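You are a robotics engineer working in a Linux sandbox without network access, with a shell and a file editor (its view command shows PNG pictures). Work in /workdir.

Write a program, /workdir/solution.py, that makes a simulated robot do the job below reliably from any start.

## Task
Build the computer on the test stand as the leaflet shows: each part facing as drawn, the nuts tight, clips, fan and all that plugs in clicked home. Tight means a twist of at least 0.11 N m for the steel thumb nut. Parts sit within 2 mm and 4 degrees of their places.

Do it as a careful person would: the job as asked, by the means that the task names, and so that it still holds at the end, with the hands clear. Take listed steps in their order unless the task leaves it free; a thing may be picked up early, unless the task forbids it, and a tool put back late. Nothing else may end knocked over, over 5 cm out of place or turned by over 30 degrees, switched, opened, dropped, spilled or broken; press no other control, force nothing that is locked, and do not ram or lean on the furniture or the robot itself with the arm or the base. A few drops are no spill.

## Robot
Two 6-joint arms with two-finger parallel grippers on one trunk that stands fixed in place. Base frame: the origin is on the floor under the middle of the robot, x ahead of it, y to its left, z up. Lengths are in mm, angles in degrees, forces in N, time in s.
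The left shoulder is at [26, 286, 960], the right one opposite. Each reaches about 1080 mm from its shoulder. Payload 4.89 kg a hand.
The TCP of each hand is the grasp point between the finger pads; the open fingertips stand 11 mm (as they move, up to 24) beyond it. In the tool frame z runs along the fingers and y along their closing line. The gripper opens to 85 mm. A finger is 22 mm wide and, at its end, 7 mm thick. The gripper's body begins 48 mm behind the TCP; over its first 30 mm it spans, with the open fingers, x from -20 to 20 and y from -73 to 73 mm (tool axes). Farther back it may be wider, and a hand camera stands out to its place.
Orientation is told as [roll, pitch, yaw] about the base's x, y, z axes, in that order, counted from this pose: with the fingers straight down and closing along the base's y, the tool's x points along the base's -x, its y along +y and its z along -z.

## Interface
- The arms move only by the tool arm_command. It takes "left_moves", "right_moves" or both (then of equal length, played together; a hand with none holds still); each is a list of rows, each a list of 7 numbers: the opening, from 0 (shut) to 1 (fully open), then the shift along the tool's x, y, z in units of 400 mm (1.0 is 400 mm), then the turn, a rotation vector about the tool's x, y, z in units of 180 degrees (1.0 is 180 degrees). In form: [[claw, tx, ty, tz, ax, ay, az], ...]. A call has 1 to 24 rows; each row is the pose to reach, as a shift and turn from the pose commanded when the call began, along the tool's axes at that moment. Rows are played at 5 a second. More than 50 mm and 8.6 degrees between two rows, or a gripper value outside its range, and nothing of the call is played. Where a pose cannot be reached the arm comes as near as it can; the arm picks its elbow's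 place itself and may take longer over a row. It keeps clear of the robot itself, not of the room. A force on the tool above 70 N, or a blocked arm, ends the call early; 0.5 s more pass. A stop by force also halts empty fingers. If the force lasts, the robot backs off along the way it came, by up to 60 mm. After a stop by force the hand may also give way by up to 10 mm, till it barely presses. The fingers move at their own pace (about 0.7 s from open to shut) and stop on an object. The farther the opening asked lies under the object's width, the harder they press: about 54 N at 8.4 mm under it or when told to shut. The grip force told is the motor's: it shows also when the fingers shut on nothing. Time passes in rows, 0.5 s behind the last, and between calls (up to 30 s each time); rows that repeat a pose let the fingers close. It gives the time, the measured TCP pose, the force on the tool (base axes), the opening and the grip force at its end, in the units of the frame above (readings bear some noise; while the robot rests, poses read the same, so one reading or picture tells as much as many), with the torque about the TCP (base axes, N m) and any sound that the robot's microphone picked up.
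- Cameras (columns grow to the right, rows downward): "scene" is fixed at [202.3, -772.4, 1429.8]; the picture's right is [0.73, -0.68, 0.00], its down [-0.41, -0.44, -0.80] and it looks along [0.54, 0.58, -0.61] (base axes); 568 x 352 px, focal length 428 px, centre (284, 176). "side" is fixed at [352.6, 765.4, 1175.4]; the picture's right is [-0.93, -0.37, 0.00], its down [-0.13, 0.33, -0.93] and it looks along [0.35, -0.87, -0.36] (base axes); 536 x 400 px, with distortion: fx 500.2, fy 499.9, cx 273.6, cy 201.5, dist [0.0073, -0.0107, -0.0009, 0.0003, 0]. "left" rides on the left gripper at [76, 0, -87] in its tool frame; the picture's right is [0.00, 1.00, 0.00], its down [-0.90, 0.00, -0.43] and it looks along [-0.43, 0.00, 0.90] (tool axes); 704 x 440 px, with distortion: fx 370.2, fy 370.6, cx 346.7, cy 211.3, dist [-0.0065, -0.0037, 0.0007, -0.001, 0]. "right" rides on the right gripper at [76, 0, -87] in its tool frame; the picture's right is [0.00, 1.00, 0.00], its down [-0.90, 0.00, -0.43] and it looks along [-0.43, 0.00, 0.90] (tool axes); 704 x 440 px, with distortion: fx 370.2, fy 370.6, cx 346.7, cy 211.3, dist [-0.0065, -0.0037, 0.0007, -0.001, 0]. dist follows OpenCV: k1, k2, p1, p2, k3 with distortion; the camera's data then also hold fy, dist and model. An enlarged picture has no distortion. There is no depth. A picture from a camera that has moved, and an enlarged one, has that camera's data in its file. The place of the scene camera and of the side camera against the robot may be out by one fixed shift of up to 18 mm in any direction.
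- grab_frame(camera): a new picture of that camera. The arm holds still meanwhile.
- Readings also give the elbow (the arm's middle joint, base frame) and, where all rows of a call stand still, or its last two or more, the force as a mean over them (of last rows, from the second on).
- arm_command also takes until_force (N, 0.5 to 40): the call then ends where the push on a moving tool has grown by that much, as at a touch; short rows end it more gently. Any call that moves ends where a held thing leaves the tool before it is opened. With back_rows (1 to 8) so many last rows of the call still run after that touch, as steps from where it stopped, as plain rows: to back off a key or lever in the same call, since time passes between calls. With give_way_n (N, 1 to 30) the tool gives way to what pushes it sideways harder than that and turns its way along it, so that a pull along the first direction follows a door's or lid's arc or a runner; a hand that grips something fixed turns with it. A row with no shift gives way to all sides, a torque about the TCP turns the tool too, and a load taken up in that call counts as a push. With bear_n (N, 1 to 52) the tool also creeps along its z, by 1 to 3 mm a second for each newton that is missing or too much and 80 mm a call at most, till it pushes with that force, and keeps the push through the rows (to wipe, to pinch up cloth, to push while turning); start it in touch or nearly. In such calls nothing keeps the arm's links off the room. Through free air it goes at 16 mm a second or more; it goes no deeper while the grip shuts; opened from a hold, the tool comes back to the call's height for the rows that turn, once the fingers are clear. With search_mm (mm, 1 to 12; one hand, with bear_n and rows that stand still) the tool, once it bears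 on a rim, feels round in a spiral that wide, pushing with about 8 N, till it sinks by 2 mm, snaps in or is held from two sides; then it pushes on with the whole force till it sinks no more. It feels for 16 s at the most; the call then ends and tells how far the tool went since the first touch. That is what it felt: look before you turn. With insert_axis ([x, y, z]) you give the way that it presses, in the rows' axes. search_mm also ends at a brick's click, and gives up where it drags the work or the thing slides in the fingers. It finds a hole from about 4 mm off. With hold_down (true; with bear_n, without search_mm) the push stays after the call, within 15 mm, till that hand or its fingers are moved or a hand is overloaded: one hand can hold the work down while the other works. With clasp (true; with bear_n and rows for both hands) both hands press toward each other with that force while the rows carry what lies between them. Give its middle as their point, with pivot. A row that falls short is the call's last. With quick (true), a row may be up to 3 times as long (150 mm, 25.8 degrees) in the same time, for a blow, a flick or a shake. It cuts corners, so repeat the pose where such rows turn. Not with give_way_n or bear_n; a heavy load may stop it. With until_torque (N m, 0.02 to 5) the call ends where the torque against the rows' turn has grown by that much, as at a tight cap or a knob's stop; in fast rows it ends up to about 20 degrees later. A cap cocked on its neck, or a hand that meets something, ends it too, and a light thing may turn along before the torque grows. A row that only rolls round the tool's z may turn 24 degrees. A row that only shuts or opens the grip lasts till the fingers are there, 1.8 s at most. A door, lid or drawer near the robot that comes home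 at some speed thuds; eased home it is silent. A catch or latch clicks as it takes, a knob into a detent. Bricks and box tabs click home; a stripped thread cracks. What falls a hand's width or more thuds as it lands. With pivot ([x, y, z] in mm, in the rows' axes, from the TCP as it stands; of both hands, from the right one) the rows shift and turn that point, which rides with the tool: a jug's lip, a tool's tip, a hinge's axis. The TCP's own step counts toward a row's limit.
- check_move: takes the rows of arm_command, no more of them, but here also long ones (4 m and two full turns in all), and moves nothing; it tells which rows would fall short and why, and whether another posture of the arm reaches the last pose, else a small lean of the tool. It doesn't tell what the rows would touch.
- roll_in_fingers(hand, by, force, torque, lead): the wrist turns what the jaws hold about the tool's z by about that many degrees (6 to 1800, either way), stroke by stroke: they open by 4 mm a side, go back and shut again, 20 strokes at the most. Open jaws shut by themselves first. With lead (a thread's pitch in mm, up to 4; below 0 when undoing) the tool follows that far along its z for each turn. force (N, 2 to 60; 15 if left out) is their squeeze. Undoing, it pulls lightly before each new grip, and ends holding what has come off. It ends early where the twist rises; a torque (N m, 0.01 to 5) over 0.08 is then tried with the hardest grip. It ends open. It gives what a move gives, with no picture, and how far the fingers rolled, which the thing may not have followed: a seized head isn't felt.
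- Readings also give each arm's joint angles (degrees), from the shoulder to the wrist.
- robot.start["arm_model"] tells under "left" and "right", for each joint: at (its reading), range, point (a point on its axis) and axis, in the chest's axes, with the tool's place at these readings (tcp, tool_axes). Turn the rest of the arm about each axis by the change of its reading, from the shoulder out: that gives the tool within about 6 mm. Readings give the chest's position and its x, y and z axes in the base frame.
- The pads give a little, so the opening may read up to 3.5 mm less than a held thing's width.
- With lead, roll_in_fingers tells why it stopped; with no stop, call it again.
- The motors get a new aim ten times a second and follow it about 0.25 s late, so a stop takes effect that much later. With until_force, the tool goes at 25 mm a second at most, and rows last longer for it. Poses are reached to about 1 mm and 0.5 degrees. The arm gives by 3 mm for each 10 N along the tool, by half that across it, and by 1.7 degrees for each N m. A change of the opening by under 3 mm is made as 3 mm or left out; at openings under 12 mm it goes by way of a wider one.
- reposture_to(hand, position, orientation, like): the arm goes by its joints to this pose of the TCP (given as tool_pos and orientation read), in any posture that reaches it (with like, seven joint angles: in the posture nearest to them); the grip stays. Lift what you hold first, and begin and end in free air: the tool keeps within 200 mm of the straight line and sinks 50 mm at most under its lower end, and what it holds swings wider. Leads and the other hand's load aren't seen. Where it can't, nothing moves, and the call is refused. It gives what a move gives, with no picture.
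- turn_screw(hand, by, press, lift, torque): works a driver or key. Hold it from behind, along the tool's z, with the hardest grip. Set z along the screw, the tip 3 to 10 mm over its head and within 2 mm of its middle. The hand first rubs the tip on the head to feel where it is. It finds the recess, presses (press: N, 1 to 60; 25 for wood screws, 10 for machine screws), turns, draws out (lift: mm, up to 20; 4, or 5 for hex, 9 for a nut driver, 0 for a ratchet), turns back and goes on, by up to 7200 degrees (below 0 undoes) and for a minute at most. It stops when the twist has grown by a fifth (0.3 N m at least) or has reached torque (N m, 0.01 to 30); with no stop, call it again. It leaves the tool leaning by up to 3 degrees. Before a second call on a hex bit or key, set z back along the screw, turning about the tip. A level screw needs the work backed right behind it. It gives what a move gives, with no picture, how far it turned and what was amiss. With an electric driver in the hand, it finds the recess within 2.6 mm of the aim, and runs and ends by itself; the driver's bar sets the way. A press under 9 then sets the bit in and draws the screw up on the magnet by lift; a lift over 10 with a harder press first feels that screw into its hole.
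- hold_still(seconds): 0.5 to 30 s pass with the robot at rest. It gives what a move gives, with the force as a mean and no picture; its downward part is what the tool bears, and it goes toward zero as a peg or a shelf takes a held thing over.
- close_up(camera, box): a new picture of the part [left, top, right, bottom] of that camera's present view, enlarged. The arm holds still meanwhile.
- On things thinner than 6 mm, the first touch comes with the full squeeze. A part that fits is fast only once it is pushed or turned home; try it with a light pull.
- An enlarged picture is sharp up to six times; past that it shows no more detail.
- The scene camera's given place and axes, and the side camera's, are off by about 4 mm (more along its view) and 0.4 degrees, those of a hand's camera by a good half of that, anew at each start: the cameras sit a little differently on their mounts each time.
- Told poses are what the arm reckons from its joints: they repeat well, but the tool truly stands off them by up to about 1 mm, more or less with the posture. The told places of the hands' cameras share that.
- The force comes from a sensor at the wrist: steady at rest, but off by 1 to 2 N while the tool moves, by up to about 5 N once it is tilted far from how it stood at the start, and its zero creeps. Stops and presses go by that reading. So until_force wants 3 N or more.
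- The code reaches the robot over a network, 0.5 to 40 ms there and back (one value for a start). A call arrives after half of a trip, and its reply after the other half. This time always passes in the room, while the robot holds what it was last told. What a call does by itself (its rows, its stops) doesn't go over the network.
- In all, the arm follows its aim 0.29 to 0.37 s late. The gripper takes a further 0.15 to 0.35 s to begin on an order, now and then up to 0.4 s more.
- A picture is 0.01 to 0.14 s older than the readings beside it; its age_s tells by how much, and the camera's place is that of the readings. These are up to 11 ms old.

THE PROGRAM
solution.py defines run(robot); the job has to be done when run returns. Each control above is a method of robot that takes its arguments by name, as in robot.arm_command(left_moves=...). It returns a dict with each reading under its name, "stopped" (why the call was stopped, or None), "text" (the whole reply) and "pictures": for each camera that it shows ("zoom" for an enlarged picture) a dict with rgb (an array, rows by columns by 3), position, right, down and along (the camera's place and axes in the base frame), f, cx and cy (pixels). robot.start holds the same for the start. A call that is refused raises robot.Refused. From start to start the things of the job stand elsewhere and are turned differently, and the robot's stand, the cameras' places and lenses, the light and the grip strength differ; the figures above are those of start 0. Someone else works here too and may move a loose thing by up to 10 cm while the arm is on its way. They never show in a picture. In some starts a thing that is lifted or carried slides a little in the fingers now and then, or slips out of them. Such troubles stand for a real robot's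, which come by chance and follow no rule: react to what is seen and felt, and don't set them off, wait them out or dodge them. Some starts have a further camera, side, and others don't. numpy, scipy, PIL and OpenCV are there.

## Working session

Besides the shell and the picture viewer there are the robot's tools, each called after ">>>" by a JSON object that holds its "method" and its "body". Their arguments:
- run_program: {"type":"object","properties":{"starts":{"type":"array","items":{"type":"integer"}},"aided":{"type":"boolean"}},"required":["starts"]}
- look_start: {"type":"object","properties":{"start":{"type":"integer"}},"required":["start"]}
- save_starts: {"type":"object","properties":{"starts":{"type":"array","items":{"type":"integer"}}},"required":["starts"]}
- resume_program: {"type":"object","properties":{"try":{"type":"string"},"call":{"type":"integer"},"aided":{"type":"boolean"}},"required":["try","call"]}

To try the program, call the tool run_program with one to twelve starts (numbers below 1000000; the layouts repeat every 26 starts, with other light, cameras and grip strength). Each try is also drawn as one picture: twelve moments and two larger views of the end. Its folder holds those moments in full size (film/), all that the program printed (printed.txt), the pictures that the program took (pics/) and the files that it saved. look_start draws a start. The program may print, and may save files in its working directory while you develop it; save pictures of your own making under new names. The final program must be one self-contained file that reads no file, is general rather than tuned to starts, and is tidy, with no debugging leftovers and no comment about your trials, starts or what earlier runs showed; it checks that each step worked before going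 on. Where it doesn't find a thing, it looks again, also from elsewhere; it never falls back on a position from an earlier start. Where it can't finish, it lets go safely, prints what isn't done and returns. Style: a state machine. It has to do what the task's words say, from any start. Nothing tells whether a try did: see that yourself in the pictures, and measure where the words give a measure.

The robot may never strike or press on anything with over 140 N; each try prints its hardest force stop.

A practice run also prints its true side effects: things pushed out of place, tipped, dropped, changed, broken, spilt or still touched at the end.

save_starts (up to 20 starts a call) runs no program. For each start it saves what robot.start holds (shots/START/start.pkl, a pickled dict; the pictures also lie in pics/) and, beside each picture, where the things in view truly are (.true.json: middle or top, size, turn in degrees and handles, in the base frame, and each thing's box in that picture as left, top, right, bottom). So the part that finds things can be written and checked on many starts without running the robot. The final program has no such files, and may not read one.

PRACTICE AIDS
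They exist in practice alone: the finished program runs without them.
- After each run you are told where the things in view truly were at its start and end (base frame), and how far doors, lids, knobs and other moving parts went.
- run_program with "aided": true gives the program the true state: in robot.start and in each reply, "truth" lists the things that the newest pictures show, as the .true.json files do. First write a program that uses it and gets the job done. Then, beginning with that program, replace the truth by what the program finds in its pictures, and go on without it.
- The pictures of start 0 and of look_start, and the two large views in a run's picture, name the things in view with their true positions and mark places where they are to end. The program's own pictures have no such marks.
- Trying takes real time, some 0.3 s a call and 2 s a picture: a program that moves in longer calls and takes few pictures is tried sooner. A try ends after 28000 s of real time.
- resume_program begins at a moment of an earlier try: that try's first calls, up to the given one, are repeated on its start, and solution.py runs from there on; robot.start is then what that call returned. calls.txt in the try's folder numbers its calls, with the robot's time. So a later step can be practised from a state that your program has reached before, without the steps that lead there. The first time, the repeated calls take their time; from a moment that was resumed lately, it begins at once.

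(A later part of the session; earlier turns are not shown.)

```bash
cd /workdir; for s in 34 36 37 41 43; do echo "=== $s"; awk '/INSERT memory/{p=1} /(CHOOSE|RECOVER)/{if(p)print "--"; p=0} p' runs/040_start$s/log.txt | grep -v "settle\|register\|stops so far" | cut -c1-130; done
```

```text
=== 34
[730] INSERT memory module step 11 t=1794 cpu=69 r3/t0/w6 in part [  0.  -19.   42.2][180.  -0. -90.]
[737]   held 2 1.22 change in tool [ 0.6 -0.3 -0.1] [ 0.6  0.4 -0. ]
[739]   feel {'until_force': 4.0} True [ 0.5  0.1 16. ] F [-0.9  1.4 -0.9]
[740]      at [ 0.4  0.2 11.4] [-0.1  0.5 -0.1] F [0.6 2.7 6.2] 
[741]      at [ 0.5 -0.1  6.3] [-0.1  0.5 -0.1] F [1.  2.8 5.1] 
[742]      at [ 0.6 -0.2  5.2] [-0.2  0.3 -0.1] F [-1.3  1.8 12.4] 
[744]      seek [ 0.6 -0.7  5.1] [ 0.4  0.3 -0.1] F [2.2 9.3 6.4] 
[746]      seek [0.3 0.4 5.1] [-0.9  0.3 -0.1] F [-1.5 -5.4  8.5] 
[748]      seek [ 0.3 -0.   5.1] [-0.3  0.3 -0.1] F [-1.6  1.1  1.8] STOPPED
[750]      seek [ 0.3 -0.   5.1] [-0.3  0.3 -0.1] F [-0.6  1.3  1.1] STOPPED
[750]   seek True
[751]      at [ 0.4 -0.4  4.8] [ 0.1  0.2 -0.1] F [-2.5  0.5  9.8] 
[752]      at [ 0.4 -0.2  4.6] [-0.1  0.1 -0.1] F [-2.7  0.2 13.6] 
[753]      at [ 0.4 -0.2  4.5] [-0.2  0.1 -0.1] F [-5.2  1.1 22.6] 
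[754]      at [ 0.6 -0.1  4.3] [-0.3  0.6 -0.1] F [-4.5  0.2 28.3] 
[755] TXT heard: snap
[755]      at [ 0.6 -0.1 -0.6] [-0.3  0.9 -0. ] F [-5.6  0.2 28.5] 
[758] CHECK memory module step 11 t=1848 cpu=70 
[759]   seat error [0.5 0.5 0.3]
[759] >> memory module fitted
--
[769] INSERT memory module step 12 t=1867 cpu=71 r4/t0/w6 in part [-0.   0.  50.7][180.  -0. -90.]
[776]   held 2 1.21 change in tool [-0.2 -1.1  0.3] [ 2.1 -0.1  0. ]
[779]   feel {'until_force': 4.0} True [ 0.1  0.4 15.5] F [-0.5  1.2 -0.6]
[780]      at [ 0.3  0.3 11.2] [ 0.1  0.3 -0.2] F [-0.5  0.6  6. ] 
[781]      at [0.5 0.1 5.6] [ 0.1  0.3 -0.2] F [1.3 2.4 3.2] 
[782]      at [ 0.5 -0.   5.5] [-0.1  0.4 -0.2] F [-1.4  0.3 12.4] 
[784]      seek [ 0.3 -1.3  5.2] [ 0.6  0.1 -0.1] F [1.9 7.5 4.7] 
[786]      seek [0.4 0.6 5.1] [-0.8  0.3 -0.2] F [-1.3 -5.9  5.2] 
[788]      seek [0.4 0.1 5.1] [-0.1  0.3 -0.2] F [-0.9  1.1  0.9] STOPPED
[790]      seek [0.4 0.1 5.1] [-0.1  0.2 -0.2] F [-1.   1.   1.6] STOPPED
[790]   seek True
[791]      at [ 0.1 -0.3  5.2] [-0.1  0.1 -0.2] F [1.  0.3 9.6] 
[792]      at [ 0.1 -0.4  5. ] [-0.1  0.1 -0.1] F [-2.7 -0.1 13.4] 
[793]      at [ 0.1 -0.5  4.9] [ 0.1 -0.  -0.1] F [-3.1  1.2 20. ] 
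[794]      at [ 0.1 -0.4  4.9] [-0.1 -0.1 -0.1] F [-1.9  0.8 29.3] 
[795]      at [ 0.1 -0.3  4.8] [-0.2 -0.  -0.1] F [-5.5  0.2 35.1] 
[796]      at [ 0.1 -0.3  4.7] [-0.2 -0.  -0.1] F [-3.3 -0.6 40.9] 
[797] TXT heard: snap
[797]      at [ 0.2 -0.8 -0.9] [-0.3 -0.  -0.1] F [-3.3 -0.1 38.2] 
[800] CHECK memory module step 12 t=1926 cpu=72 
[801]   seat error [0.1 4.2 1.4]
[805]   seat error [ 0.5 -0.3  1.5]
[805] >> memory module fitted
--
=== 36
[752] INSERT memory module step 11 t=1875 cpu=73 r3/t0/w6 in part [  0.  -19.   42.2][180.  -0. -90.]
[759]   held 2 1.14 change in tool [ 0.5 -0.5 -0.6] [ 0.8  0.3 -0.1]
[761]   feel {'until_force': 4.0} True [ 0.1  0.1 16.2] F [-2.2 -0.1  0.4]
[762]      at [ 0.4  0.2 11.4] [ 0.2  0.5 -0. ] F [-0.9  1.4  8.2] 
[763]      at [0.4 0.5 6.9] [ 0.2  0.6 -0. ] F [0.6 0.  6.4] 
[764]      at [0.5 0.4 6.1] [ 0.2  0.6 -0. ] F [-1.2 -0.4 11.4] 
[766]      seek [ 0.5 -0.3  5.9] [ 0.9  0.6 -0. ] F [1.5 7.9 5.2] 
[768]      seek [0.2 0.7 5.8] [-0.4  0.5 -0. ] F [-0.7 -7.5  7.4] 
[770]      seek [0.2 0.3 5.8] [ 0.2  0.5 -0. ] F [-2.   0.   1.3] STOPPED
[772]      seek [0.2 0.3 5.7] [ 0.2  0.5 -0. ] F [-1.1  0.2  1.3] STOPPED
[772]   seek True
[773]      at [0.2 0.2 5.6] [ 0.3  0.4 -0. ] F [-1.4  1.5  9.7] 
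[774]      at [0.1 0.4 5.4] [ 0.1  0.3 -0. ] F [-3.1  0.9 15.5] 
[775]      at [0.1 0.4 5.3] [-0.   0.3 -0. ] F [-3.8 -0.9 21.8] 
[776]      at [0.1 0.5 5.1] [-0.   0.2 -0. ] F [-5.9  0.2 29.8] 
[777]      at [0.2 0.5 5. ] [-0.   0.7  0.1] F [-8.6 -0.3 37.1] 
[778]      at [0.3 0.5 4.8] [-0.1  0.8  0.1] F [-5.   0.  41.6] 
[779]      at [0.3 0.2 4.7] [0.2 0.9 0.1] F [-7.  -0.9 47.4] 
[782] CHECK memory module step 11 t=1932 cpu=74 
[783]   seat error [0.2 5.1 0.2]
[787]   seat error [0.6 4.  0.9]
[787] PRESS memory module step 11 t=1938 cpu=75 
[787]   way_to_press r3/t0 shift None 0.0s
[791]   feel {'until_force': 4.0} True [-0.1 -0.4 10.3] F [-1.8 -0.1  1.3]
[792]      at [-0.   0.1  5. ] [-0.  -0.1 -0.1] F [-3.5 -1.3 15.3] 
[793]      at [0.2 0.4 4.9] [ 0.1  0.  -0.1] F [-5.4 -1.  28.1] 
[794]      at [0.2 0.6 4.8] [ 0.2 -0.1 -0.1] F [-6.1  0.  38.2] 
[795]      at [0.2 0.7 4.7] [-0.  -0.1 -0.1] F [-6.7  0.9 46.8] 
[796] STOP stopped in row 3 (right hand): the force on the tool passed its limit at 95 N (the readings are from after the stop); t
[796] TXT heard: snap
[796]      at [1.5 0.1 0.1] [ 0.1  0.2 -0. ] F [-3.6 -1.4  4.3] STOPPED
[798] CHECK memory module step 11 t=1955 cpu=75 
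[802]   seat error [ 0.4 -0.6  0.4]
[802] >> memory module fitted
--
[812] INSERT memory module step 12 t=1982 cpu=76 r4/t0/w6 in part [-0.   0.  50.7][180.  -0. -90.]
[819]   held 2 1.21 change in tool [-0.7  0.  -0.7] [-0.2 -0.3 -0. ]
[821]   feel {'until_force': 4.0} True [-0.1 -0.  16.3] F [-1.7  0.   0.2]
[822]      at [-0.1 -0.1 11. ] [ 0.1  0.  -0.1] F [-2.   1.6  5.9] 
[823]      at [-0.1 -0.1 11. ] [ 0.1  0.  -0.1] F [-2.8  1.4  9.8] 
[824]      at [-0.1 -0.1 10.8] [ 0.1  0.  -0.1] F [-3.4  1.5 13.4] 
[826]      seek [ 0.1 -1.  10.8] [ 0.6  0.1 -0.1] F [-1.9  5.8  5.7] 
[828]      seek [ 0.1  1.3 10.6] [-0.7  0.1 -0.1] F [-2.3 -6.   6.9] 
[830]      seek [ 0.1  0.5 10.5] [-0.1  0.1 -0.1] F [-3.1 -0.1  1.8] STOPPED
[832]      seek [-0.1  0.3 10.7] [ 0.1  0.  -0.1] F [-1.6 -1.1  1.6] STOPPED
[832]   seek True
[833]      at [-0.1  0.1 10.6] [ 0.3  0.  -0.1] F [-1.5  0.5  9.7] 
[834]      at [0.3 0.1 6.1] [ 0.3  0.4 -0.1] F [-1.3  1.  10.1] 
[835]      at [0.2 0.1 5.8] [ 0.2  0.3 -0.1] F [-0.2 -0.2 15.1] 
[836]      at [0.2 0.1 4.7] [ 0.2  0.2 -0.1] F [-2.5 -1.  21.4] 
[837]      at [ 0.1 -0.   4.6] [ 0.3  0.1 -0.1] F [-2.8  0.2 30.2] 
[838] TXT heard: snap
[838]      at [ 0.1 -0.   0.5] [-0.   0.  -0.1] F [-5.5  0.1 29.9] 
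[841] CHECK memory module step 12 t=2039 cpu=77 
[842]   seat error [0.2 5.5 1.8]
[846]   seat error [ 0.2 -0.6  0.3]
[846] >> memory module fitted
--
=== 37
[774] INSERT memory module step 11 t=2066 cpu=75 r3/t0/w6 in part [  0.  -19.   42.2][180.  -0. -90.]
[781]   held 2 1.13 change in tool [ 0.4 -0.6 -0.1] [1.  0.2 0.1]
[783]   feel {'until_force': 4.0} True [ 0.4  0.2 16.1] F [-0.1  1.2 -1.2]
[784]      at [ 0.5 -0.1 11.6] [-0.1  0.1 -0. ] F [0.9 1.  5.3] 
[785]      at [ 0.1 -0.3 10.6] [-0.2 -0.2  0.1] F [-1.8  0.5 10.7] 
[787]      seek [ 0.2 -1.8 10.9] [ 0.4 -0.1  0.6] F [-0.1  6.2  5.4] 
[789]      seek [ 0.4  0.7 10.7] [-0.7 -0.  -0.3] F [-2.3 -6.7  6.7] 
[791]      seek [ 0.3  0.1 10.6] [ 0.  -0.  -0.3] F [-1.8  0.4 -1. ] STOPPED
[793]      seek [ 0.2 -0.1 10.9] [ 0.2 -0.1 -0.2] F [ 0.7  1.  -0.4] STOPPED
[795]      seek [ 0.2 -0.6 11. ] [ 0.2 -0.   0.2] F [-1.4  1.1  0.1] STOPPED
[795]   seek True
[796]      at [ 0.3 -0.4 11. ] [-0.1 -0.   0.1] F [-3.9  0.1  8.6] 
[797]      at [0.4 0.  6. ] [0.2 0.3 0.1] F [1.5 2.7 6.3] 
[798]      at [ 0.1 -0.2  5.4] [ 0.2 -0.   0.1] F [-4.6  2.  14.5] 
[799]      at [0.  0.  3.7] [0.  0.1 0.1] F [-3.1  1.4 21.7] 
[800]      at [0.1 0.  3.6] [0.  0.2 0.1] F [-5.3  0.9 23.7] 
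[801]      at [0.1 0.  3.5] [-0.1  0.2  0.1] F [-4.8  0.4 30.3] 
[802] TXT heard: snap
[802]      at [ 0.5  0.1 -0.5] [-0.2  0.7  0.1] F [-3.6  0.6 30.1] 
[805] CHECK memory module step 11 t=2126 cpu=76 
[806]   seat error [0.6 0.6 0.9]
[806] >> memory module fitted
--
[816] INSERT memory module step 12 t=2145 cpu=77 r4/t0/w6 in part [-0.   0.  50.7][180.  -0. -90.]
[823]   held 2 1.25 change in tool [ 0.1  0.7 -0.4] [-1.7  0.2  0.1]
[825]   feel {'until_force': 4.0} True [ 0.1 -0.2 15.1] F [-0.8  1.  -1. ]
[826]      at [ 0.3  0.2 10.6] [0.1 0.4 0.2] F [1.9 0.8 6.6] 
[827]      at [ 0.1 -0.  10.1] [ 0.3 -0.   0.2] F [-0.9  2.2 11.2] 
[829]      seek [ 0.2 -0.7 10.1] [0.8 0.1 0.2] F [-0.2  1.9 -0.8] STOPPED
[831]      seek [ 0.1  1.7 10. ] [-0.6  0.1  0.2] F [-0.2 -4.1  6.8] 
[833]      seek [0.9 0.8 8.2] [0.1 0.9 0.2] F [-0.3  0.3 -1.5] STOPPED
[833]   seek True
[834]      at [0.5 1.6 5.8] [-0.   0.4  0.2] F [-0.4  1.1  2.9] 
[835]      at [0.4 1.5 5.6] [0.1 0.3 0.2] F [-5.1  2.3  8.9] 
[836]      at [0.2 1.7 5.3] [-0.1  0.1  0.2] F [-3.5  0.2 11.5] 
[837]      at [0.1 1.2 4.3] [ 0.1 -0.1  0.2] F [-5.7  1.2 20.5] 
[838]      at [-0.   1.2  4.2] [ 0.1 -0.1  0.2] F [-8.8  0.7 29.5] 
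[839]      at [-0.   1.3  4.1] [-0.  -0.1  0.2] F [-6.6  0.7 35.6] 
[840]      at [-0.   1.3  4.1] [-0.  -0.1  0.2] F [-8.5  0.7 42. ] 
[841]      at [0.1 1.6 4. ] [-0.3 -0.   0.2] F [-10.    2.7  46.6] 
[844] CHECK memory module step 12 t=2200 cpu=78 
[845]   seat error [0.2 6.2 2.5]
[849]   seat error [0.4 4.1 2.2]
[849] PRESS memory module step 12 t=2206 cpu=78 
[849]   way_to_press r3/t0 shift None 0.0s
[853]   feel {'until_force': 4.0} True [ 0.2  0.1 10. ] F [0.  0.8 0.3]
[854]      at [0.2 0.5 4.8] [-0.3 -0.  -0.1] F [-2.1  1.1 14.9] 
[855]      at [0.4 0.8 4.5] [-0.1 -0.1 -0.1] F [-4.5  2.3 27.2] 
[856] TXT heard: snap
[856]      at [0.6 2.  0.1] [ 0.1 -0.1 -0.1] F [-0.3  4.9 29.7] 
[858] CHECK memory module step 12 t=2221 cpu=78 
[862]   seat error [ 0.3 -0.1  5.2]
[862] PRESS memory module step 12 t=2227 cpu=79 
[862]   way_to_press r3/t0 shift None 0.0s
[868]   feel {'until_force': 4.0} True [-0.4  0.5  5.9] F [-0.5  1.2  0.3]
[869]      at [-0.3  0.6  0.6] [ 0.2  0.2 -0.4] F [-4.4  0.2 13.3] 
[870]      at [-0.4  0.7  0.5] [ 0.4 -0.1 -0.4] F [-4.7  1.3 27.2] 
[871]      at [-0.3  0.7  0.4] [ 0.3  0.1 -0.4] F [-5.1  0.6 37.8] 
[872]      at [-0.3  0.8  0.4] [ 0.3  0.  -0.4] F [-8.  -0.2 46.9] 
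[873]      at [-0.5  0.6  0.3] [ 0.5 -0.2 -0.4] F [-6.2  1.3 55.1] 
[875] CHECK memory module step 12 t=2246 cpu=79 
[879]   seat error [ 0.3 -0.1  5.9]
[879] PRESS memory module step 12 t=2253 cpu=80 
[879]   way_to_press r3/t0 shift None 0.0s
[884]   feel {'until_force': 4.0} True [ 0.2 -0.3  5.7] F [-0.6  1.  -0.2]
[885]      at [ 0.3 -0.3  0.6] [ 0.3  0.  -0. ] F [-2.1 -0.2 14.9] 
[886]      at [ 0.3 -0.3  0.5] [ 0.1  0.  -0. ] F [-4.6  1.9 25.5] 
[887]      at [ 0.2 -0.3  0.4] [ 0.1 -0.2 -0. ] F [-4.9  0.9 36.9] 
[888]      at [ 0.3 -0.4  0.4] [ 0.1  0.  -0. ] F [-7.9  0.  46.5] 
[889]      at [ 0.2 -0.4  0.3] [ 0.1 -0.2 -0. ] F [-7.1 -0.6 54.7] 
[891] CHECK memory module step 12 t=2271 cpu=80 
[895]   seat error [ 0.3 -0.1  5.6]
[895] >> check: the memory module is not in its seat
--
[908] INSERT memory module step 12 t=2301 cpu=81 r3/t0/w6 in part [ 0.  0. 52.][180.  -0. -90.]
[915]   held 2 0.19 change in tool [-1.3 -1.4  6. ] [ 2.9 -6.1  0.4]
[915] >> insert: the memory module is not in the hand as it should be
--
[917] INSERT memory module step 12 t=2319 cpu=83 r3/t0/w6 in part [ 0.  0. 52.][180.  -0. -90.]
[924]   held 2 0.18 change in tool [-0.8 -0.9  4.8] [ 1.5 -6.4  0.4]
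[924] >> insert: the memory module is not in the hand as it should be
--
[926] INSERT memory module step 12 t=2336 cpu=84 r3/t0/w6 in part [ 0.  0. 52.][180.  -0. -90.]
[933]   held 2 0.25 change in tool [-1.6 -0.1  3.6] [-0.4 -7.2  0.9]
[935]   feel {'until_force': 4.0} True [0.6 0.2 5.3] F [0.4 0.9 0.5]
[936]      at [0.6 0.4 0.9] [ 0.5 -0.4  0. ] F [1.2 0.5 8.6] 
[937]      at [0.5 0.7 0.7] [ 0.6 -0.5  0.1] F [ 0.7  1.8 13.8] 
[938]      at [0.5 0.7 0.6] [ 0.6 -0.7  0. ] F [-2.8  1.2 22.9] 
[939]      at [0.5 0.9 0.6] [ 0.4 -0.7  0.1] F [-2.1  1.3 29.6] 
[940]      at [0.4 0.9 0.5] [ 0.5 -0.9  0.1] F [-4.2  2.2 36.6] 
[941]      at [0.3 1.  0.5] [ 0.5 -1.1  0.2] F [-3.2  1.8 43.3] 
[942]      at [0.3 1.1 0.4] [ 0.5 -1.2  0.2] F [-5.3  2.  48.6] 
[945] CHECK memory module step 12 t=2373 cpu=85 
[946]   seat error [0.1 4.2 3.7]
[950]   seat error [ 0.3 -0.3  4.4]
[950] PRESS memory module step 12 t=2380 cpu=86 
[950]   way_to_press r3/t0 shift None 0.0s
[955]   feel {'until_force': 4.0} True [-0.1  0.3  5.7] F [ 0.3  0.7 -0.3]
[956]      at [0.  0.6 0.5] [-0.3 -0.  -0.3] F [-1.2  0.8 14.4] 
[957]      at [0.  0.6 0.4] [-0.1 -0.1 -0.3] F [-4.3  1.6 26.5] 
[958]      at [ 0.1  1.1 -0. ] [-0.2  0.1 -0.3] F [-4.7  1.2 36.3] 
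[959]      at [ 0.   1.2 -0.1] [-0.  -0.1 -0.3] F [-3.1  2.1 44.6] 
[960]      at [ 0.   1.6 -0.2] [-0.  -0.1 -0.3] F [-5.6  1.9 53.9] 
[962] CHECK memory module step 12 t=2399 cpu=86 
[966]   seat error [ 0.3 -0.4  4.6]
[966] PRESS memory module step 12 t=2405 cpu=86 
[966]   way_to_press r3/t0 shift None 0.0s
[971]   feel {'until_force': 4.0} True [0.4 0.2 5.4] F [ 0.8  1.2 -0.6]
[972]      at [0.4 0.2 0.3] [-0.1  0.2  0.2] F [-0.8  0.  14.7] 
[973]      at [0.3 0.5 0.2] [-0.  -0.   0.2] F [-0.2  0.1 24.7] 
[974]      at [ 0.5  0.8 -0.1] [-0.   0.2  0.2] F [-3.2  0.7 37. ] 
[975]      at [ 0.4  0.9 -0.2] [ 0.2 -0.   0.2] F [-2.5  2.  44.9] 
[976]      at [ 0.4  1.2 -0.3] [ 0.2 -0.1  0.2] F [-4.7  1.4 53.8] 
[978] CHECK memory module step 12 t=2424 cpu=87 
[982]   seat error [ 0.4 -0.4  5.2]
[982] PRESS memory module step 12 t=2430 cpu=87 
[982]   way_to_press r3/t0 shift None 0.0s
[986]   feel {'until_force': 4.0} True [ 0.2 -0.   5.4] F [-0.4  1.5  0.2]
[987]      at [ 0.2 -0.   0.3] [ 0.2  0.  -0.3] F [-1.4  0.3 15.1] 
[988]      at [0.2 0.2 0.2] [-0.1 -0.1 -0.3] F [-1.5  0.  25. ] 
[989]      at [0.3 0.4 0.1] [-0.1  0.  -0.3] F [-4.5  1.  37.5] 
[990]      at [0.1 0.7 0.1] [-0.  -0.2 -0.3] F [-4.1  0.6 45.6] 
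[991]      at [ 0.2  0.8 -0. ] [ 0.2  0.  -0.3] F [-6.1  1.7 54.7] 
[993] CHECK memory module step 12 t=2447 cpu=88 
[997]   seat error [ 0.4 -0.4  4.7]
[997] >> check: the memory module is not in its seat
--
[1007] INSERT memory module step 12 t=2474 cpu=89 r3/t0/w6 in part [  0. -19.  53.][180.  -0. -90.]
[1014]   held 2 1.26 change in tool [ 0.5  0.1 -0.9] [-0.4  0.3  0.1]
[1017]   feel {'until_force': 4.0} True [-0.2 -0.1 15.7] F [-0.4  1.2 -1.9]
[1018]      at [ 0.3 -0.2 11.4] [ 0.   0.6 -0.2] F [1.3 1.5 5.8] 
[1019]      at [0.2 0.2 6.9] [ 0.   0.2 -0.3] F [0.7 1.4 4.7] 
[1020]      at [0.2 0.2 5.8] [-0.2  0.3 -0.2] F [-1.3  1.1  9.9] 
[1022]      seek [ 0.3 -0.8  5.7] [ 0.5  0.5 -0.2] F [0.9 8.1 4.4] 
[1024]      seek [0.3 1.5 5.5] [-0.8  0.6 -0.3] F [ 0.8  0.7 -1.4] STOPPED
[1026]      seek [0.4 0.6 5.7] [ 0.2  0.6 -0.1] F [-0.1  2.1  0.1] STOPPED
[1028]      seek [0.3 0.3 5.6] [ 0.4  0.5 -0.2] F [ 1.3  2.3 -1. ] STOPPED
[1028]   seek True
[1029]      at [0.2 0.4 5.4] [ 0.1  0.4 -0.2] F [3.4 3.6 7.7] 
[1030]      at [0.  0.1 5.1] [ 0.1  0.2 -0.2] F [ 1.3  3.3 13. ] 
[1031]      at [0.  0.2 5.1] [-0.1  0.3 -0. ] F [-2.9  2.8 20.1] 
[1032]      at [-0.7  0.1  1.5] [ 0.1  0.5 -0. ] F [-4.7  0.8 22.5] 
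[1033]      at [-0.6  0.2  1.3] [-0.2  0.8 -0. ] F [-5.4  1.5 28.5] 
[1034]      at [-0.5  0.1  1.2] [ 0.  1. -0.] F [-7.3  0.5 35.6] 
[1035]      at [-0.3  0.3  1. ] [-0.3  1.2 -0.1] F [-4.5  0.9 40.7] 
[1036] TXT heard: snap
[1036]      at [ 0.9  0.  -1.1] [ 0.   1.8 -0.1] F [-0.6  3.3 42.6] 
[1039] CHECK memory module step 12 t=2532 cpu=90 
[1040]   seat error [0.  4.1 1.6]
[1044]   seat error [ 0.4 -0.5  1. ]
[1044] >> memory module fitted
--
=== 41
[723] INSERT memory module step 11 t=1809 cpu=79 r3/t0/w6 in part [  0.  -19.   42.2][180.  -0. -90.]
[730]   held 2 1.20 change in tool [ 0.3 -0.4 -0.8] [ 1.   0.2 -0.1]
[732]   feel {'until_force': 4.0} True [-0.2  0.1 16. ] F [-0.4  1.1 -0.1]
[733]      at [ 0.1  0.1 11.1] [0.  0.5 0.1] F [-1.9  0.8  6.9] 
[734]      at [0.  0.3 6.4] [0.2 0.4 0.1] F [-0.2  2.8  5.1] 
[735]      at [-0.2  0.2  5.5] [0.  0.2 0.1] F [-3.4  2.2 12.4] 
[737]      seek [-0.3 -0.2  5.4] [0.5 0.2 0.1] F [0.4 1.2 0.4] STOPPED
[739]      seek [-0.2  0.6  5.4] [-0.5  0.2  0.1] F [-3.4 -6.4  8.4] 
[741]      seek [-0.3  0.2  5.3] [0.  0.2 0.1] F [0.1 0.7 0.9] STOPPED
[743]      seek [-0.3  0.2  5.3] [0.  0.2 0.1] F [ 1.3  0.8 -0.9] STOPPED
[743]   seek True
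[744]      at [-0.3  0.2  5.2] [0.1 0.2 0.1] F [-1.7  0.5  9.3] 
[745]      at [-0.3  0.2  4.9] [0.1 0.2 0.1] F [-3.7  1.7 15.1] 
[746]      at [-0.2  0.2  4.8] [0.1 0.5 0.1] F [-3.   0.5 21. ] 
[747]      at [-0.2  0.1  4.6] [0.  0.7 0.2] F [-5.7 -0.2 28.6] 
[748]      at [-0.2  0.   4.4] [0.  0.6 0.3] F [-4.8 -1.  36.4] 
[749]      at [ 0.2 -0.1  4. ] [0.  0.8 0.2] F [-7.4 -1.8 41.9] 
[750] TXT heard: snap
[750]      at [ 0.5 -0.5 -0.9] [-0.4  1.4  0.3] F [-2.9 -1.3 39.4] 
[753] CHECK memory module step 11 t=1867 cpu=80 
[754]   seat error [0.5 0.6 1.7]
[754] >> memory module fitted
--
[764] INSERT memory module step 12 t=1885 cpu=81 r4/t0/w6 in part [-0.   0.  50.7][180.  -0. -90.]
[771]   held 2 1.27 change in tool [ 0.1  0.7 -1.4] [-1.4 -0.1 -0.1]
[775]   feel {'until_force': 4.0} True [-0.2  0.4 16.9] F [ 0.5  0.7 -1.2]
[776]      at [ 0.4 -0.1 11.9] [ 0.3  0.5 -0.4] F [-0.3  1.6  4.8] 
[777]      at [-0.  -0.2  6.8] [ 0.2 -0.  -0.4] F [-1.5  1.5  3.2] 
[778]      at [ 0.2 -0.4  6. ] [ 0.3  0.3 -0.4] F [-2.8  1.3  9.2] 
[780]      seek [ 0.2 -1.   5.9] [ 1.   0.3 -0.3] F [0.3 1.7 0.6] STOPPED
[782]      seek [0.2 1.3 5.6] [-0.7  0.1 -0.4] F [ 1.1 -5.4  6.7] 
[784]      seek [0.2 0.9 5.6] [-0.1  0.1 -0.4] F [-0.2  0.5 -0.5] STOPPED
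[786]      seek [0.1 0.5 5.6] [ 0.1  0.1 -0.3] F [1.4 1.1 0.1] STOPPED
[786]   seek True
[787]      at [0.1 0.5 5.6] [ 0.1 -0.  -0.2] F [-0.2  2.8  8.4] 
[788]      at [0.1 0.5 5.5] [-0.  -0.  -0.2] F [-1.5  2.  13.2] 
[789]      at [-0.2  0.6  5. ] [-0.1 -0.3 -0.1] F [-1.6  1.2 19.5] 
[790]      at [-0.1  0.6  4.9] [-0.1 -0.2 -0.1] F [-2.4  0.8 28.7] 
[791] TXT heard: snap
[791]      at [0.3 0.2 1.2] [-0.2  0.1 -0.2] F [ 1.3  1.3 27.5] 
[794] CHECK memory module step 12 t=1943 cpu=82 
[795]   seat error [0.1 4.5 1.6]
[799]   seat error [ 0.2 -0.5  1.1]
[799] >> memory module fitted
--
=== 43
[1012] INSERT memory module step 11 t=2569 cpu=78 r3/t0/w6 in part [  0.  -19.   42.2][180.  -0. -90.]
[1019]   held 2 1.16 change in tool [ 0.8 -0.6 -0.2] [1.2 0.3 0.1]
[1021]   feel {'until_force': 4.0} True [ 0.   0.2 16.5] F [ 0.6  0.  -0.9]
[1022]      at [ 0.  -0.1 11.7] [ 0.2  0.2 -0.1] F [-0.1  1.6  7.4] 
[1023]      at [0.  0.1 6.7] [ 0.1  0.2 -0.1] F [3.5 0.4 4.2] 
[1024]      at [0.2 0.  5.5] [-0.   0.2 -0.1] F [ 1.8 -0.3 10.9] 
[1025]      at [0.2 0.  5.3] [-0.   0.2 -0.1] F [ 1.4  0.1 13. ] 
[1027]      seek [ 0.2 -0.5  5.2] [ 0.6  0.3 -0.1] F [0.3 6.1 7.1] 
[1029]      seek [0.3 0.5 5.2] [-0.7  0.4 -0.1] F [ 1.7 -1.2  2.4] STOPPED
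[1031]      seek [0.2 0.1 5.2] [-0.   0.4 -0.1] F [ 0.4 -0.3  2.9] STOPPED
[1033]      seek [0.2 0.  5.2] [ 0.1  0.4 -0.1] F [2.2 0.1 2. ] STOPPED
[1033]   seek True
[1034]      at [ 0.2 -0.1  5.2] [ 0.2  0.3 -0.1] F [ 1.3  1.2 10. ] 
[1035]      at [-0.1  0.1  4.9] [-0.1  0.2 -0.1] F [ 0.2 -0.3 14. ] 
[1036]      at [-0.1  0.1  4.8] [-0.1  0.2 -0.1] F [-1.1 -0.7 22.4] 
[1037]      at [-0.1  0.1  4.5] [-0.1  0.1 -0.1] F [-3.4  0.3 30.3] 
[1038]      at [ 0.2 -0.1  4.3] [ 0.1  0.8 -0.1] F [-1.8 -1.7 36.3] 
[1039]      at [ 0.3 -0.1  4.1] [-0.   1.  -0.1] F [-4.  -1.6 43. ] 
[1040] TXT heard: snap
[1040]      at [ 0.4  0.2 -0.7] [-0.   1.5 -0. ] F [ 1.   1.  40.6] 
[1043] CHECK memory module step 11 t=2629 cpu=79 
[1044]   seat error [0.6 0.5 0.9]
[1044] >> memory module fitted
--
[1054] INSERT memory module step 12 t=2648 cpu=80 r4/t0/w6 in part [-0.   0.  50.7][180.  -0. -90.]
[1061]   held 2 1.28 change in tool [-0.2  0.3  0.4] [-0.6 -0.4  0. ]
[1063]   feel {'until_force': 4.0} True [-0.1  0.2 16.1] F [ 0.3 -0.2  0.5]
[1064]      at [ 0.2 -0.3 11.1] [0.2 0.2 0.3] F [1.1 2.  7.7] 
[1065]      at [-0.3 -0.1 10.5] [ 0.1 -0.2  0.3] F [-1.3  1.5 13.4] 
[1067]      seek [-0.2 -1.2 10.5] [ 0.6 -0.1  0.3] F [0.5 5.8 5.6] 
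[1069]      seek [-0.   2.  10.3] [-0.6  0.1  0.2] F [-1.7 -5.8  6.9] 
[1071]      seek [-0.2  1.5 10.3] [0.2 0.1 0.3] F [-0.5 -0.4  1.9] STOPPED
[1073]      seek [-0.1  0.4 10.7] [ 0.6 -0.3  0.2] F [ 0.9 -0.8  1.7] STOPPED
[1075]      seek [ 0.3 -0.1 10.7] [0.5 0.6 0.2] F [-7.2  3.4  9.1] 
[1075]   seek True
[1076]      at [-0.   0.3 10.6] [-0.   0.5  0.2] F [ 0.5 -0.8 11.7] 
[1077]      at [-0.1  0.4  5.9] [0.2 0.5 0.2] F [4.6 0.4 7.5] 
[1078]      at [-0.2  0.4  5.7] [0.1 0.4 0.2] F [ 2.  -0.1 14.8] 
[1079]      at [0.2 0.3 4.6] [0.1 0.2 0.2] F [ 0.   0.  20.2] 
[1080]      at [0.1 0.3 4.3] [0.1 0.1 0.2] F [-0.7  1.  31.3] 
[1081]      at [0.1 0.3 4.2] [-0.   0.1  0.2] F [ 0.  -0.3 37.7] 
[1082]      at [0.1 0.5 4.1] [-0.2  0.2  0.2] F [-3.5 -0.8 44. ] 
[1083] TXT heard: snap
[1083]      at [-0.1  0.3 -1.6] [-0.1  0.4  0.2] F [ 1.   1.3 39.4] 
[1086] CHECK memory module step 12 t=2709 cpu=81 
[1087]   seat error [0.1 2.2 0.8]
[1087] >> memory module fitted
--
```

```bash
cd /workdir; for s in 39 40; do echo "=== $s"; awk '/INSERT memory/{p=1} /(CHOOSE|RECOVER)/{if(p)print "--"; p=0} p' runs/040_start$s/log.txt | grep -v "settle\|register\|stops so far\|way_to" | cut -c1-100; done | head -230
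```

```text
=== 39
[729] INSERT memory module step 11 t=1854 cpu=80 r3/t0/w6 in part [  0.  -19.   42.2][180.  -0. -90.
[736]   held 2 1.19 change in tool [ 0.3 -0.3 -0.8] [0.4 0.1 0. ]
[738]   feel {'until_force': 4.0} True [-0.1  0.5 15.8] F [-1.   1.5  1.3]
[739]      at [ 0.4  0.4 11.1] [ 0.   0.2 -0.3] F [-1.8  1.2  8.5] 
[740]      at [ 0.3  0.6 10.5] [-0.2  0.  -0.3] F [-1.8  1.4 13.3] 
[742]      seek [ 0.1 -0.7 10.1] [ 0.4 -0.3  0.2] F [-1.1  7.4  6.1] 
[744]      seek [0.5 1.8 9.9] [-0.5 -0.1 -0.8] F [-3.7 -4.7  7.1] 
[746]      seek [0.5 1.3 9.9] [ 0.2 -0.1 -0.7] F [-1.1  1.3  0.9] STOPPED
[748]      seek [ 0.2  1.3 10. ] [ 0.3 -0.1 -0.6] F [1.  2.  1.2] STOPPED
[750]      seek [ 0.4 -0.6 10.3] [0.5 0.  0. ] F [-7.   5.9  8.4] 
[750]   seek True
[751]      at [ 0.2 -0.3 10.3] [0.1 0.  0. ] F [0.4 2.1 9. ] 
[752]      at [0.1 0.1 5.9] [-0.1  0.  -0.1] F [0.  2.3 7.8] 
[753]      at [0.  0.3 5.1] [-0.1  0.  -0.1] F [-2.   1.5 12.1] 
[754]      at [0.  0.2 4.9] [ 0.  -0.1 -0.1] F [-2.4  1.9 23.5] 
[755]      at [ 0.5 -0.1  4. ] [ 0.1  0.6 -0.1] F [ 3.2  2.9 27.6] 
[756]      at [ 0.7 -0.1  3.8] [ 0.   1.  -0.1] F [-1.4  2.  37.4] 
[757]      at [ 0.6 -0.1  3.7] [ 0.1  0.9 -0.1] F [-0.4  0.8 45.2] 
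[758] TXT heard: snap
[758]      at [ 0.9 -0.  -1.1] [ 0.   2.  -0.1] F [ 2.3  1.9 38.1] 
[761] CHECK memory module step 11 t=1916 cpu=81 
[762]   seat error [0.  5.3 2. ]
[766]   seat error [ 0.5 -0.3  0.7]
[766] >> memory module fitted
--
[776] INSERT memory module step 12 t=1943 cpu=83 r4/t0/w6 in part [-0.   0.  50.7][180.  -0. -90.]
[783]   held 2 1.31 change in tool [ 0.2 -0.5 -0.7] [ 0.7 -0.1  0. ]
[785]   feel {'until_force': 4.0} True [-0.1  0.4 16.8] F [-0.3  1.8  0.8]
[786]      at [-0.1  0.4 12.7] [-0.1 -0.  -0.1] F [-2.3  1.9  8.2] 
[787]      at [-0.   0.1 12. ] [ 0.  -0.1 -0.1] F [-1.3  2.3 12.9] 
[789]      seek [-0.1 -1.1 12. ] [ 0.5 -0.1 -0.1] F [0.6 7.6 5.2] 
[791]      seek [-0.1  1.5 11.7] [-0.8 -0.  -0.1] F [-1.1 -4.5  6.7] 
[793]      seek [-0.   1.1 11.9] [-0.1 -0.  -0.1] F [-1.   1.6  0.9] STOPPED
[795]      seek [-0.1  0.7 12. ] [ 0.2 -0.  -0.1] F [1.5 2.3 1.7] STOPPED
[795]   seek True
[796]      at [-0.   0.6 11.9] [ 0.2 -0.  -0.1] F [-0.2  4.2 10.3] 
[797]      at [-0.   0.3  7.1] [ 0.1  0.2 -0.1] F [3.1 2.9 6.2] 
[798]      at [0.1 0.2 6.3] [ 0.1  0.2 -0.1] F [ 0.9  2.2 13.5] 
[799] >> insert: the memory module stands 6.3 mm over its seat
--
[800] INSERT memory module step 12 t=1993 cpu=84 r4/t1/w6 in part [ 0.2  0.3 50.1][179.3  -0.1 -90. 
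[807]   held 2 1.29 change in tool [-0.1 -0.2  1.3] [0.4 0.1 0.1]
[809]   feel {'until_force': 4.0} True [-0.4  0.6 15.2] F [0.2 2.  1.1]
[810]      at [-0.4  0.6 11.2] [-0.  -0.3 -0.2] F [-1.4  1.7  8.4] 
[811]      at [-0.2  0.4  9.6] [-0.  -0.3 -0.2] F [ 1.2  1.9 11.4] 
[812]      at [-0.2  0.3  9.6] [ 0.1 -0.3 -0.2] F [ 0.8  2.6 13.3] 
[814]      seek [-0.2 -0.6  9.7] [ 0.6 -0.4 -0.2] F [2.4 7.3 6.6] 
[816]      seek [-0.2  1.5  9.5] [-0.7 -0.3 -0.2] F [-1.  -4.5  6.1] 
[818]      seek [0.  0.8 9.9] [-0.1 -0.1 -0.2] F [-0.3  2.2  2. ] STOPPED
[820]      seek [-0.1  0.5  9.9] [ 0.1 -0.2 -0.2] F [1.8 2.3 1.6] STOPPED
[820]   seek True
[821]      at [-0.1  0.6  9.9] [-0.  -0.2 -0.2] F [1.1 2.8 9.8] 
[822]      at [0.  0.5 9.8] [-0.  -0.1 -0.2] F [ 0.   2.5 15.1] 
[823] >> insert: the memory module stands 9.8 mm over its seat
--
[824] INSERT memory module step 12 t=2042 cpu=85 r3/t1/w6 in part [ 0.3  0.2 51.4][178.9  -0.1 -89.9
[831]   held 2 1.26 change in tool [ 0.1 -0.3 -1. ] [ 0.7  0.  -0. ]
[835]   feel {'until_force': 4.0} True [ 0.   0.5 16.3] F [1.5 1.5 0.6]
[836]      at [-0.1  0.1 11.4] [ 0.1 -0.1 -0.2] F [2.5 2.3 8. ] 
[837]      at [-0.2  0.2  6.1] [ 0.  -0.2 -0.2] F [1.8 2.6 6.3] 
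[838]      at [0.1 0.3 5.7] [ 0.   0.  -0.2] F [ 1.1  2.5 13.4] 
[840]      seek [-0.1 -0.3  5.5] [ 0.5  0.  -0.2] F [1.6 7.8 7.7] 
[842]      seek [0.1 1.  5.4] [-0.8  0.1 -0.2] F [ 0.3 -5.6  8.8] 
[844]      seek [0.1 0.5 5.4] [-0.2  0.2 -0.2] F [-0.3  1.5  2.3] STOPPED
[846]      seek [0.1 0.2 5.6] [-0.1  0.1 -0.2] F [1.  2.2 0.6] STOPPED
[846]   seek True
[847]      at [0.1 0.1 5.5] [ 0.   0.1 -0.2] F [ 1.8  2.5 10.2] 
[848]      at [ 0.  -0.   5.4] [ 0.   0.  -0.2] F [ 0.2  2.1 15.4] 
[849]      at [0.  0.1 5.3] [ 0.   0.  -0.2] F [-2.2  1.5 24.3] 
[850]      at [ 0.4 -0.   4.2] [-0.1  0.3 -0.2] F [ 1.   0.5 30.9] 
[851]      at [ 0.4 -0.   4.1] [-0.2  0.2 -0.2] F [-1.9  0.1 38.4] 
[852]      at [ 0.3 -0.   4.1] [-0.1  0.1 -0.2] F [-1.3  0.7 44.8] 
[853]      at [ 0.3 -0.1  4. ] [-0.1  0.  -0.2] F [-2.7  0.4 50.1] 
[856] CHECK memory module step 12 t=2102 cpu=86 
[857]   seat error [0.  7.7 1.1]
[861]   seat error [0.4 3.9 1.2]
[861] PRESS memory module step 12 t=2109 cpu=86 
[865]   feel {'until_force': 4.0} True [-0.2  0.7  9.8] F [1.2 1.3 1.7]
[866]      at [-0.2  0.7  4.6] [-0.1  0.   0. ] F [ 0.1  1.9 16.9] 
[867]      at [-0.2  0.1  4.5] [0.1 0.  0. ] F [-0.5  1.3 28.7] 
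[868]      at [-0.2 -0.1  4.4] [-0.  -0.1  0. ] F [-2.5 -0.3 39.2] 
[869] TXT heard: snap
[869]      at [ 0.1 -1.3 -0.1] [-0.1  0.1  0.1] F [-2.9 -1.3 41.4] 
[871] CHECK memory module step 12 t=2125 cpu=87 
[875]   seat error [ 0.4 -0.5  3.5]
[875] PRESS memory module step 12 t=2131 cpu=87 
[879]   feel {'until_force': 4.0} True [-0.   0.1  5.4] F [1.4 1.8 1.9]
[880]      at [-0.   0.2  0.2] [ 0.1 -0.1 -0.2] F [ 0.   2.4 17.3] 
[881]      at [-0.   0.1  0.1] [-0.  -0.2 -0.2] F [-3.7  1.5 29.6] 
[882]      at [-0.  -0.1 -0. ] [ 0.2 -0.2 -0.2] F [-3.8  1.5 39.7] 
[883]      at [-0.  -0.2 -0.1] [-0.  -0.1 -0.2] F [-2.6  0.9 48.2] 
[884]      at [-0.  -0.3 -0.1] [-0.1 -0.1 -0.2] F [-4.8  0.4 57.1] 
[886] CHECK memory module step 12 t=2149 cpu=87 
[890]   seat error [ 0.5 -0.5  4.1]
[890] PRESS memory module step 12 t=2155 cpu=88 
[895]   feel {'until_force': 4.0} True [ 0.1 -0.3  5.2] F [1.  1.4 2.3]
[896]      at [ 0.1 -0.3  0.1] [-0.1  0.   0.1] F [-0.2  1.8 17.2] 
[897]      at [ 0.1 -0.4  0. ] [-0.1 -0.2  0.1] F [-0.2  2.1 27.1] 
[898]      at [ 0.1 -0.5 -0.1] [-0.1 -0.1  0.1] F [-0.2  0.8 39.3] 
[899]      at [ 0.1 -0.6 -0.2] [-0.2 -0.1  0.1] F [-2.4  0.  48.3] 
[900]      at [-0.  -0.9 -0.2] [-0.5  0.   0.1] F [-2.5  0.8 56.7] 
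[902] CHECK memory module step 12 t=2174 cpu=88 
[906]   seat error [ 0.5 -0.4  4.5]
[906] >> check: the memory module is not in its seat
--
[916] INSERT memory module step 12 t=2202 cpu=89 r4/t0/w6 in part [-0.   0.  50.7][180.  -0. -90.]
[923]   held 2 1.28 change in tool [-0.9 -0.3  0.4] [ 0.4 -1.   0. ]
[925]   feel {'until_force': 4.0} True [ 0.4 -0.  16.7] F [0.  1.  0.5]
[926]      at [ 0.4 -0.4 12. ] [ 0.1  0.  -0.1] F [-1.8  0.8  8.1] 
[927]      at [ 0.3 -0.2  6.9] [-0.   0.  -0.1] F [1.9 2.5 5.5] 
[928]      at [ 0.3 -0.1  6. ] [-0.   0.1 -0.1] F [ 0.2  1.6 12.2] 
[930]      seek [ 0.4 -0.9  6. ] [ 0.5  0.1 -0.1] F [1.7 7.6 7.1] 
[932]      seek [0.4 0.6 6.2] [-0.8  0.1 -0.1] F [ 0.9 -5.2  7.7] 
[934]      seek [0.4 0.2 6.2] [-0.1  0.1 -0.1] F [-0.1  1.5  0.1] STOPPED
[936]      seek [ 0.2 -0.   6.2] [-0.   0.  -0.1] F [1.  1.6 1.4] STOPPED
[936]   seek True
[937]      at [ 0.2 -0.1  6.1] [ 0.1 -0.1 -0.1] F [1.6 2.  8.4] 
[938]      at [ 0.2 -0.1  6. ] [ 0.1 -0.1 -0.1] F [ 0.7  2.1 14.3] 
[939] >> insert: the memory module stands 6.0 mm over its seat
--
[940] INSERT memory module step 12 t=2250 cpu=90 r3/t1/w6 in part [ 0.1  0.  51.1][179.6  -1.  -90. 
[947]   held 2 1.28 change in tool [ 0.5  0.  -0.4] [-0.   0.5  0. ]
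[949]   feel {'until_force': 4.0} True [-0.2 -0.  16.9] F [1.5 1.4 0.6]
[950]      at [ 0.  -0.3 12. ] [ 0.2  0.3 -0.1] F [0.  1.7 8.2] 
[951]      at [-0.5 -0.1 11.2] [ 0.1 -0.1 -0.2] F [-2.2  1.1 13.4] 
[953]      seek [-0.4 -1.2 11.5] [ 0.7 -0.1 -0.1] F [1.9 7.3 6.6] 
[955]      seek [-0.3  1.2 11.2] [-0.5  0.1 -0.2] F [ 0.3 -5.1  6.5] 
[957]      seek [-0.4  0.7 11.1] [ 0.1  0.1 -0.2] F [0.3 1.1 1.7] STOPPED
[959]      seek [-0.5  0.4 11.1] [ 0.4 -0.  -0.2] F [3.1 1.5 1.8] STOPPED
[959]   seek True
[960]      at [-0.4  0.7 11.1] [-0.1  0.1 -0.2] F [-1.6  2.6 10.4] 
[961]      at [-0.5  0.6 11. ] [-0.  -0.  -0.2] F [ 0.3  3.5 15.1] 
[962] >> insert: the memory module stands 11.0 mm over its seat
--
[963] INSERT memory module step 12 t=2296 cpu=91 r4/t1/w6 in part [ 0.1  0.1 50.7][179.6  -0.5 -89.9
[970]   held 2 1.26 change in tool [-0.5 -0.8  0.3] [ 1.5 -0.4 -0. ]
[972]   feel {'until_force': 4.0} True [-0.1  0.3 16. ] F [1.7 1.4 1.2]
[973]      at [-0.1  0.2 12. ] [ 0.1  0.1 -0.1] F [3.  2.7 8.2] 
[974]      at [ 0.1 -0.  10.5] [-0.   0.5 -0.1] F [ 1.8  2.2 11.1] 
[975]      at [ 0.1 -0.1 10.4] [-0.   0.4 -0.1] F [ 0.9  2.2 12.9] 
[977]      seek [ 0.4 -1.5 10.4] [ 0.5  0.4 -0.1] F [2.8 7.2 5.8] 
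[979]      seek [ 0.4  0.6 10.6] [-0.8  0.4 -0.2] F [ 1.3 -4.7  6.4] 
[981]      seek [ 0.4 -0.  10.4] [-0.2  0.4 -0.1] F [-0.4  0.9  1.4] STOPPED
[983]      seek [ 0.4 -0.1 10.4] [-0.1  0.4 -0.1] F [2.5 1.3 0.9] STOPPED
[983]   seek True
[984]      at [ 0.3 -0.2 10.4] [-0.   0.4 -0.1] F [3.2 2.  9.5] 
[985]      at [ 0.3 -0.1 10.3] [-0.1  0.3 -0.1] F [ 2.6  0.4 14.9] 
[986] >> insert: the memory module stands 7.8 mm over its seat
--
[987] INSERT memory module step 12 t=2344 cpu=92 r3/t2/w6 in part [ 0.6 -0.  51. ][178.1  -0.9 -89.9
[994]   held 2 1.16 change in tool [ 0.1  0.3 -0.1] [-0.7  0.2  0. ]
[996]   feel {'until_force': 4.0} True [ 0.2 -0.1 16.7] F [ 1.7  0.8 -0.1]
[997]      at [ 0.4  0.1 12.1] [ 0.1  0.2 -0.1] F [1.9 2.  7.3] 
[998]      at [ 0.3  0.1 10.6] [ 0.1  0.3 -0.1] F [ 1.5  2.2 10.9] 
[999]      at [ 0.3  0.1 10.5] [ 0.1  0.2 -0.1] F [ 1.1  2.1 12.9] 
[1001]      seek [ 0.4 -0.8 10.7] [ 0.6  0.3 -0.1] F [2.9 7.  5.8] 
[1003]      seek [ 0.5  1.3 10.4] [-0.6  0.2 -0.2] F [ 0.6 -4.7  5.7] 
[1005]      seek [ 0.5  0.9 10.8] [-0.   0.3 -0.1] F [-1.2  1.   1.2] STOPPED
[1007]      seek [ 0.2  0.5 11. ] [ 0.3  0.1 -0.2] F [1.5 1.1 1.8] STOPPED
[1007]   seek True
[1008]      at [ 0.2  0.5 11. ] [ 0.2  0.2 -0. ] F [1.2 2.1 9.3] 
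[1009]      at [0.  0.3 6.7] [ 0.1  0.1 -0.1] F [2.3 2.4 8. ] 
[1010]      at [0.6 0.3 5.7] [ 0.1  0.2 -0.1] F [ 1.1  1.9 13.6] 
[1011]      at [0.3 0.3 4.4] [ 0.1  0.  -0. ] F [ 1.4  2.2 20.6] 
[1012]      at [0.3 0.2 4.3] [ 0.1 -0.1 -0. ] F [ 1.1  2.1 23.9] 
[1013]      at [0.3 0.2 4.3] [ 0.1 -0.1 -0. ] F [-0.5  2.  30.9] 
[1014]      at [0.3 0.3 4.3] [-0.  -0.1 -0. ] F [-0.1  2.5 37.4] 
[1015] TXT heard: snap
[1015]      at [ 0.3 -0.  -0.1] [-0.1 -0.1 -0. ] F [-0.7  1.9 37.4] 
[1018] CHECK memory module step 12 t=2405 cpu=93 
[1019]   seat error [0.2 7.5 1.9]
[1023]   seat error [ 0.3 -0.5  0.4]
[1023] >> memory module fitted
--
=== 40
[1174] INSERT memory module step 11 t=3242 cpu=106 r3/t0/w6 in part [  0.  -19.   42.2][180.  -0. -9
[1181]   held 2 1.08 change in tool [-0.3 -0.4  1.1] [0.8 1.6 0. ]
[1183]   feel {'until_force': 4.0} True [ 0.3  0.  15.5] F [-0.1 -0.9 -0.2]
[1184]      at [ 0.3  0.1 10.3] [-0.   0.1  0. ] F [2.2 0.5 5.2] 
[1185]      at [ 0.3  0.1 10.1] [-0.  0.  0.] F [1.3 0.2 6.9] 
[1186]      at [0.1 0.2 5.1] [-0.  -0.1  0. ] F [1.  0.2 4.6] 
[1187]      at [0.3 0.1 4.7] [-0.1  0.1  0.1] F [-0.6 -0.2 10.5] 
[1189]      seek [ 0.4 -0.4  4.6] [0.5 0.1 0.1] F [-0.5 -0.4  0.1] STOPPED
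[1191]      seek [0.4 0.6 4.4] [-0.6  0.   0.1] F [-1.3 -8.   9.1] 
[1193]      seek [0.4 0.1 4.3] [-0.   0.1  0.2] F [-0.4 -0.9  1.6] STOPPED
[1195]      seek [0.3 0.1 4.3] [-0.  -0.3  0.2] F [-0.7 -0.7  0.6] STOPPED
[1195]   seek True
[1196]      at [0.3 0.1 4.3] [ 0.1 -0.1  0.2] F [-0.7 -0.2  8.5] 
[1197]      at [0.6 0.  3.8] [0.1 0.3 0.2] F [-0.7  0.1 11.3] 
[1198]      at [0.7 0.  3.7] [-0.   0.3  0.1] F [-0.4 -1.4 20.3] 
[1199] TXT heard: snap
[1199]      at [ 0.7 -0.4 -0.4] [0.1 0.5 0. ] F [-0.8 -2.1 21.4] 
[1202] CHECK memory module step 11 t=3298 cpu=107 
[1203]   seat error [0.5 0.7 0.2]
[1203] >> memory module fitted
--
[1215] INSERT memory module step 12 t=3319 cpu=108 r4/t0/w6 in part [-0.   0.  50.7][180.  -0. -90.]
[1222]   held 2 1.30 change in tool [-0.1 -0.7 -0. ] [ 1.4 -0.3 -0. ]
[1224]   feel {'until_force': 4.0} True [-0.4  0.4 15.3] F [-0.9 -0.6 -0.3]
[1225]      at [-0.1  0.4 10.8] [ 0.1  0.2 -0.3] F [0.7 0.6 6.5] 
[1226]      at [-0.7  0.1  6.3] [ 0.  -0.1 -0.3] F [1.3 0.6 5. ] 
[1227]      at [0.  0.1 5.3] [ 0.1  0.2 -0.3] F [ 0.5  0.3 11.1] 
[1229]      seek [-0.3 -1.3  5.2] [ 0.8 -0.  -0.3] F [1.4 5.9 5.4] 
[1231]      seek [0.  0.5 5.1] [-0.6  0.1 -0.3] F [-1.4 -7.7  6.4] 
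[1233]      seek [0.  0.1 5.1] [ 0.1  0.1 -0.3] F [-2.8 -1.   4.1] STOPPED
[1235]      seek [-0.1  0.1  5. ] [ 0.  -0.  -0.2] F [ 0.4 -0.6  1.4] STOPPED
[1235]   seek True
[1236]      at [-0.1  0.1  5. ] [ 0.  -0.  -0.3] F [-2.8 -0.8 10.2] 
[1237]      at [-0.1  0.   4.9] [ 0.1 -0.  -0.3] F [-3.9  0.4 15. ] 
[1238]      at [0.  0.  4.7] [ 0.   0.1 -0.3] F [-2.8 -0.4 23.6] 
[1239]      at [ 0.1 -0.1  4.1] [ 0.   0.1 -0.3] F [-4.1 -0.8 30.1] 
[1240]      at [0.1 0.  4. ] [-0.1 -0.  -0.3] F [-3.6 -1.6 36.7] 
[1241]      at [ 0.1 -0.1  3.9] [ 0.  -0.  -0.3] F [-5.3 -0.6 44.3] 
[1242]      at [ 0.1 -0.2  3.9] [ 0.1 -0.  -0.3] F [-6.2 -0.8 49.6] 
[1245] CHECK memory module step 12 t=3375 cpu=109 
[1246]   seat error [0.3 6.  0.5]
[1250]   seat error [0.7 4.2 1.1]
[1250] PRESS memory module step 12 t=3382 cpu=110 
[1254]   feel {'until_force': 4.0} True [0.4 0.4 9.9] F [-0.3 -0.9  1.2]
[1255]      at [0.3 0.2 4.7] [-0.1 -0.1  0.1] F [ 0.5 -0.5 15.5] 
[1256]      at [ 0.3 -0.1  4.8] [-0.4  0.1  0.1] F [-3.2 -1.1 28.7] 
[1257]      at [ 0.2 -0.4  4.7] [-0.5 -0.1  0.1] F [-3.3 -2.3 38.8] 
[1258]      at [ 0.1 -1.   4.6] [-0.3 -0.1  0.1] F [-3.  -3.7 47.3] 
[1259] STOP stopped in row 3 (right hand): the force on the tool passed its limit at 93 N (the readi
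[1259] TXT heard: snap
[1259]      at [ 0.5 -1.6  0.1] [-0.5  0.2  0.1] F [-2.3 -0.3  4.8] STOPPED
[1261] CHECK memory module step 12 t=3398 cpu=110 
[1265]   seat error [ 0.5 -0.4  3.6]
[1265] PRESS memory module step 12 t=3404 cpu=111 
```

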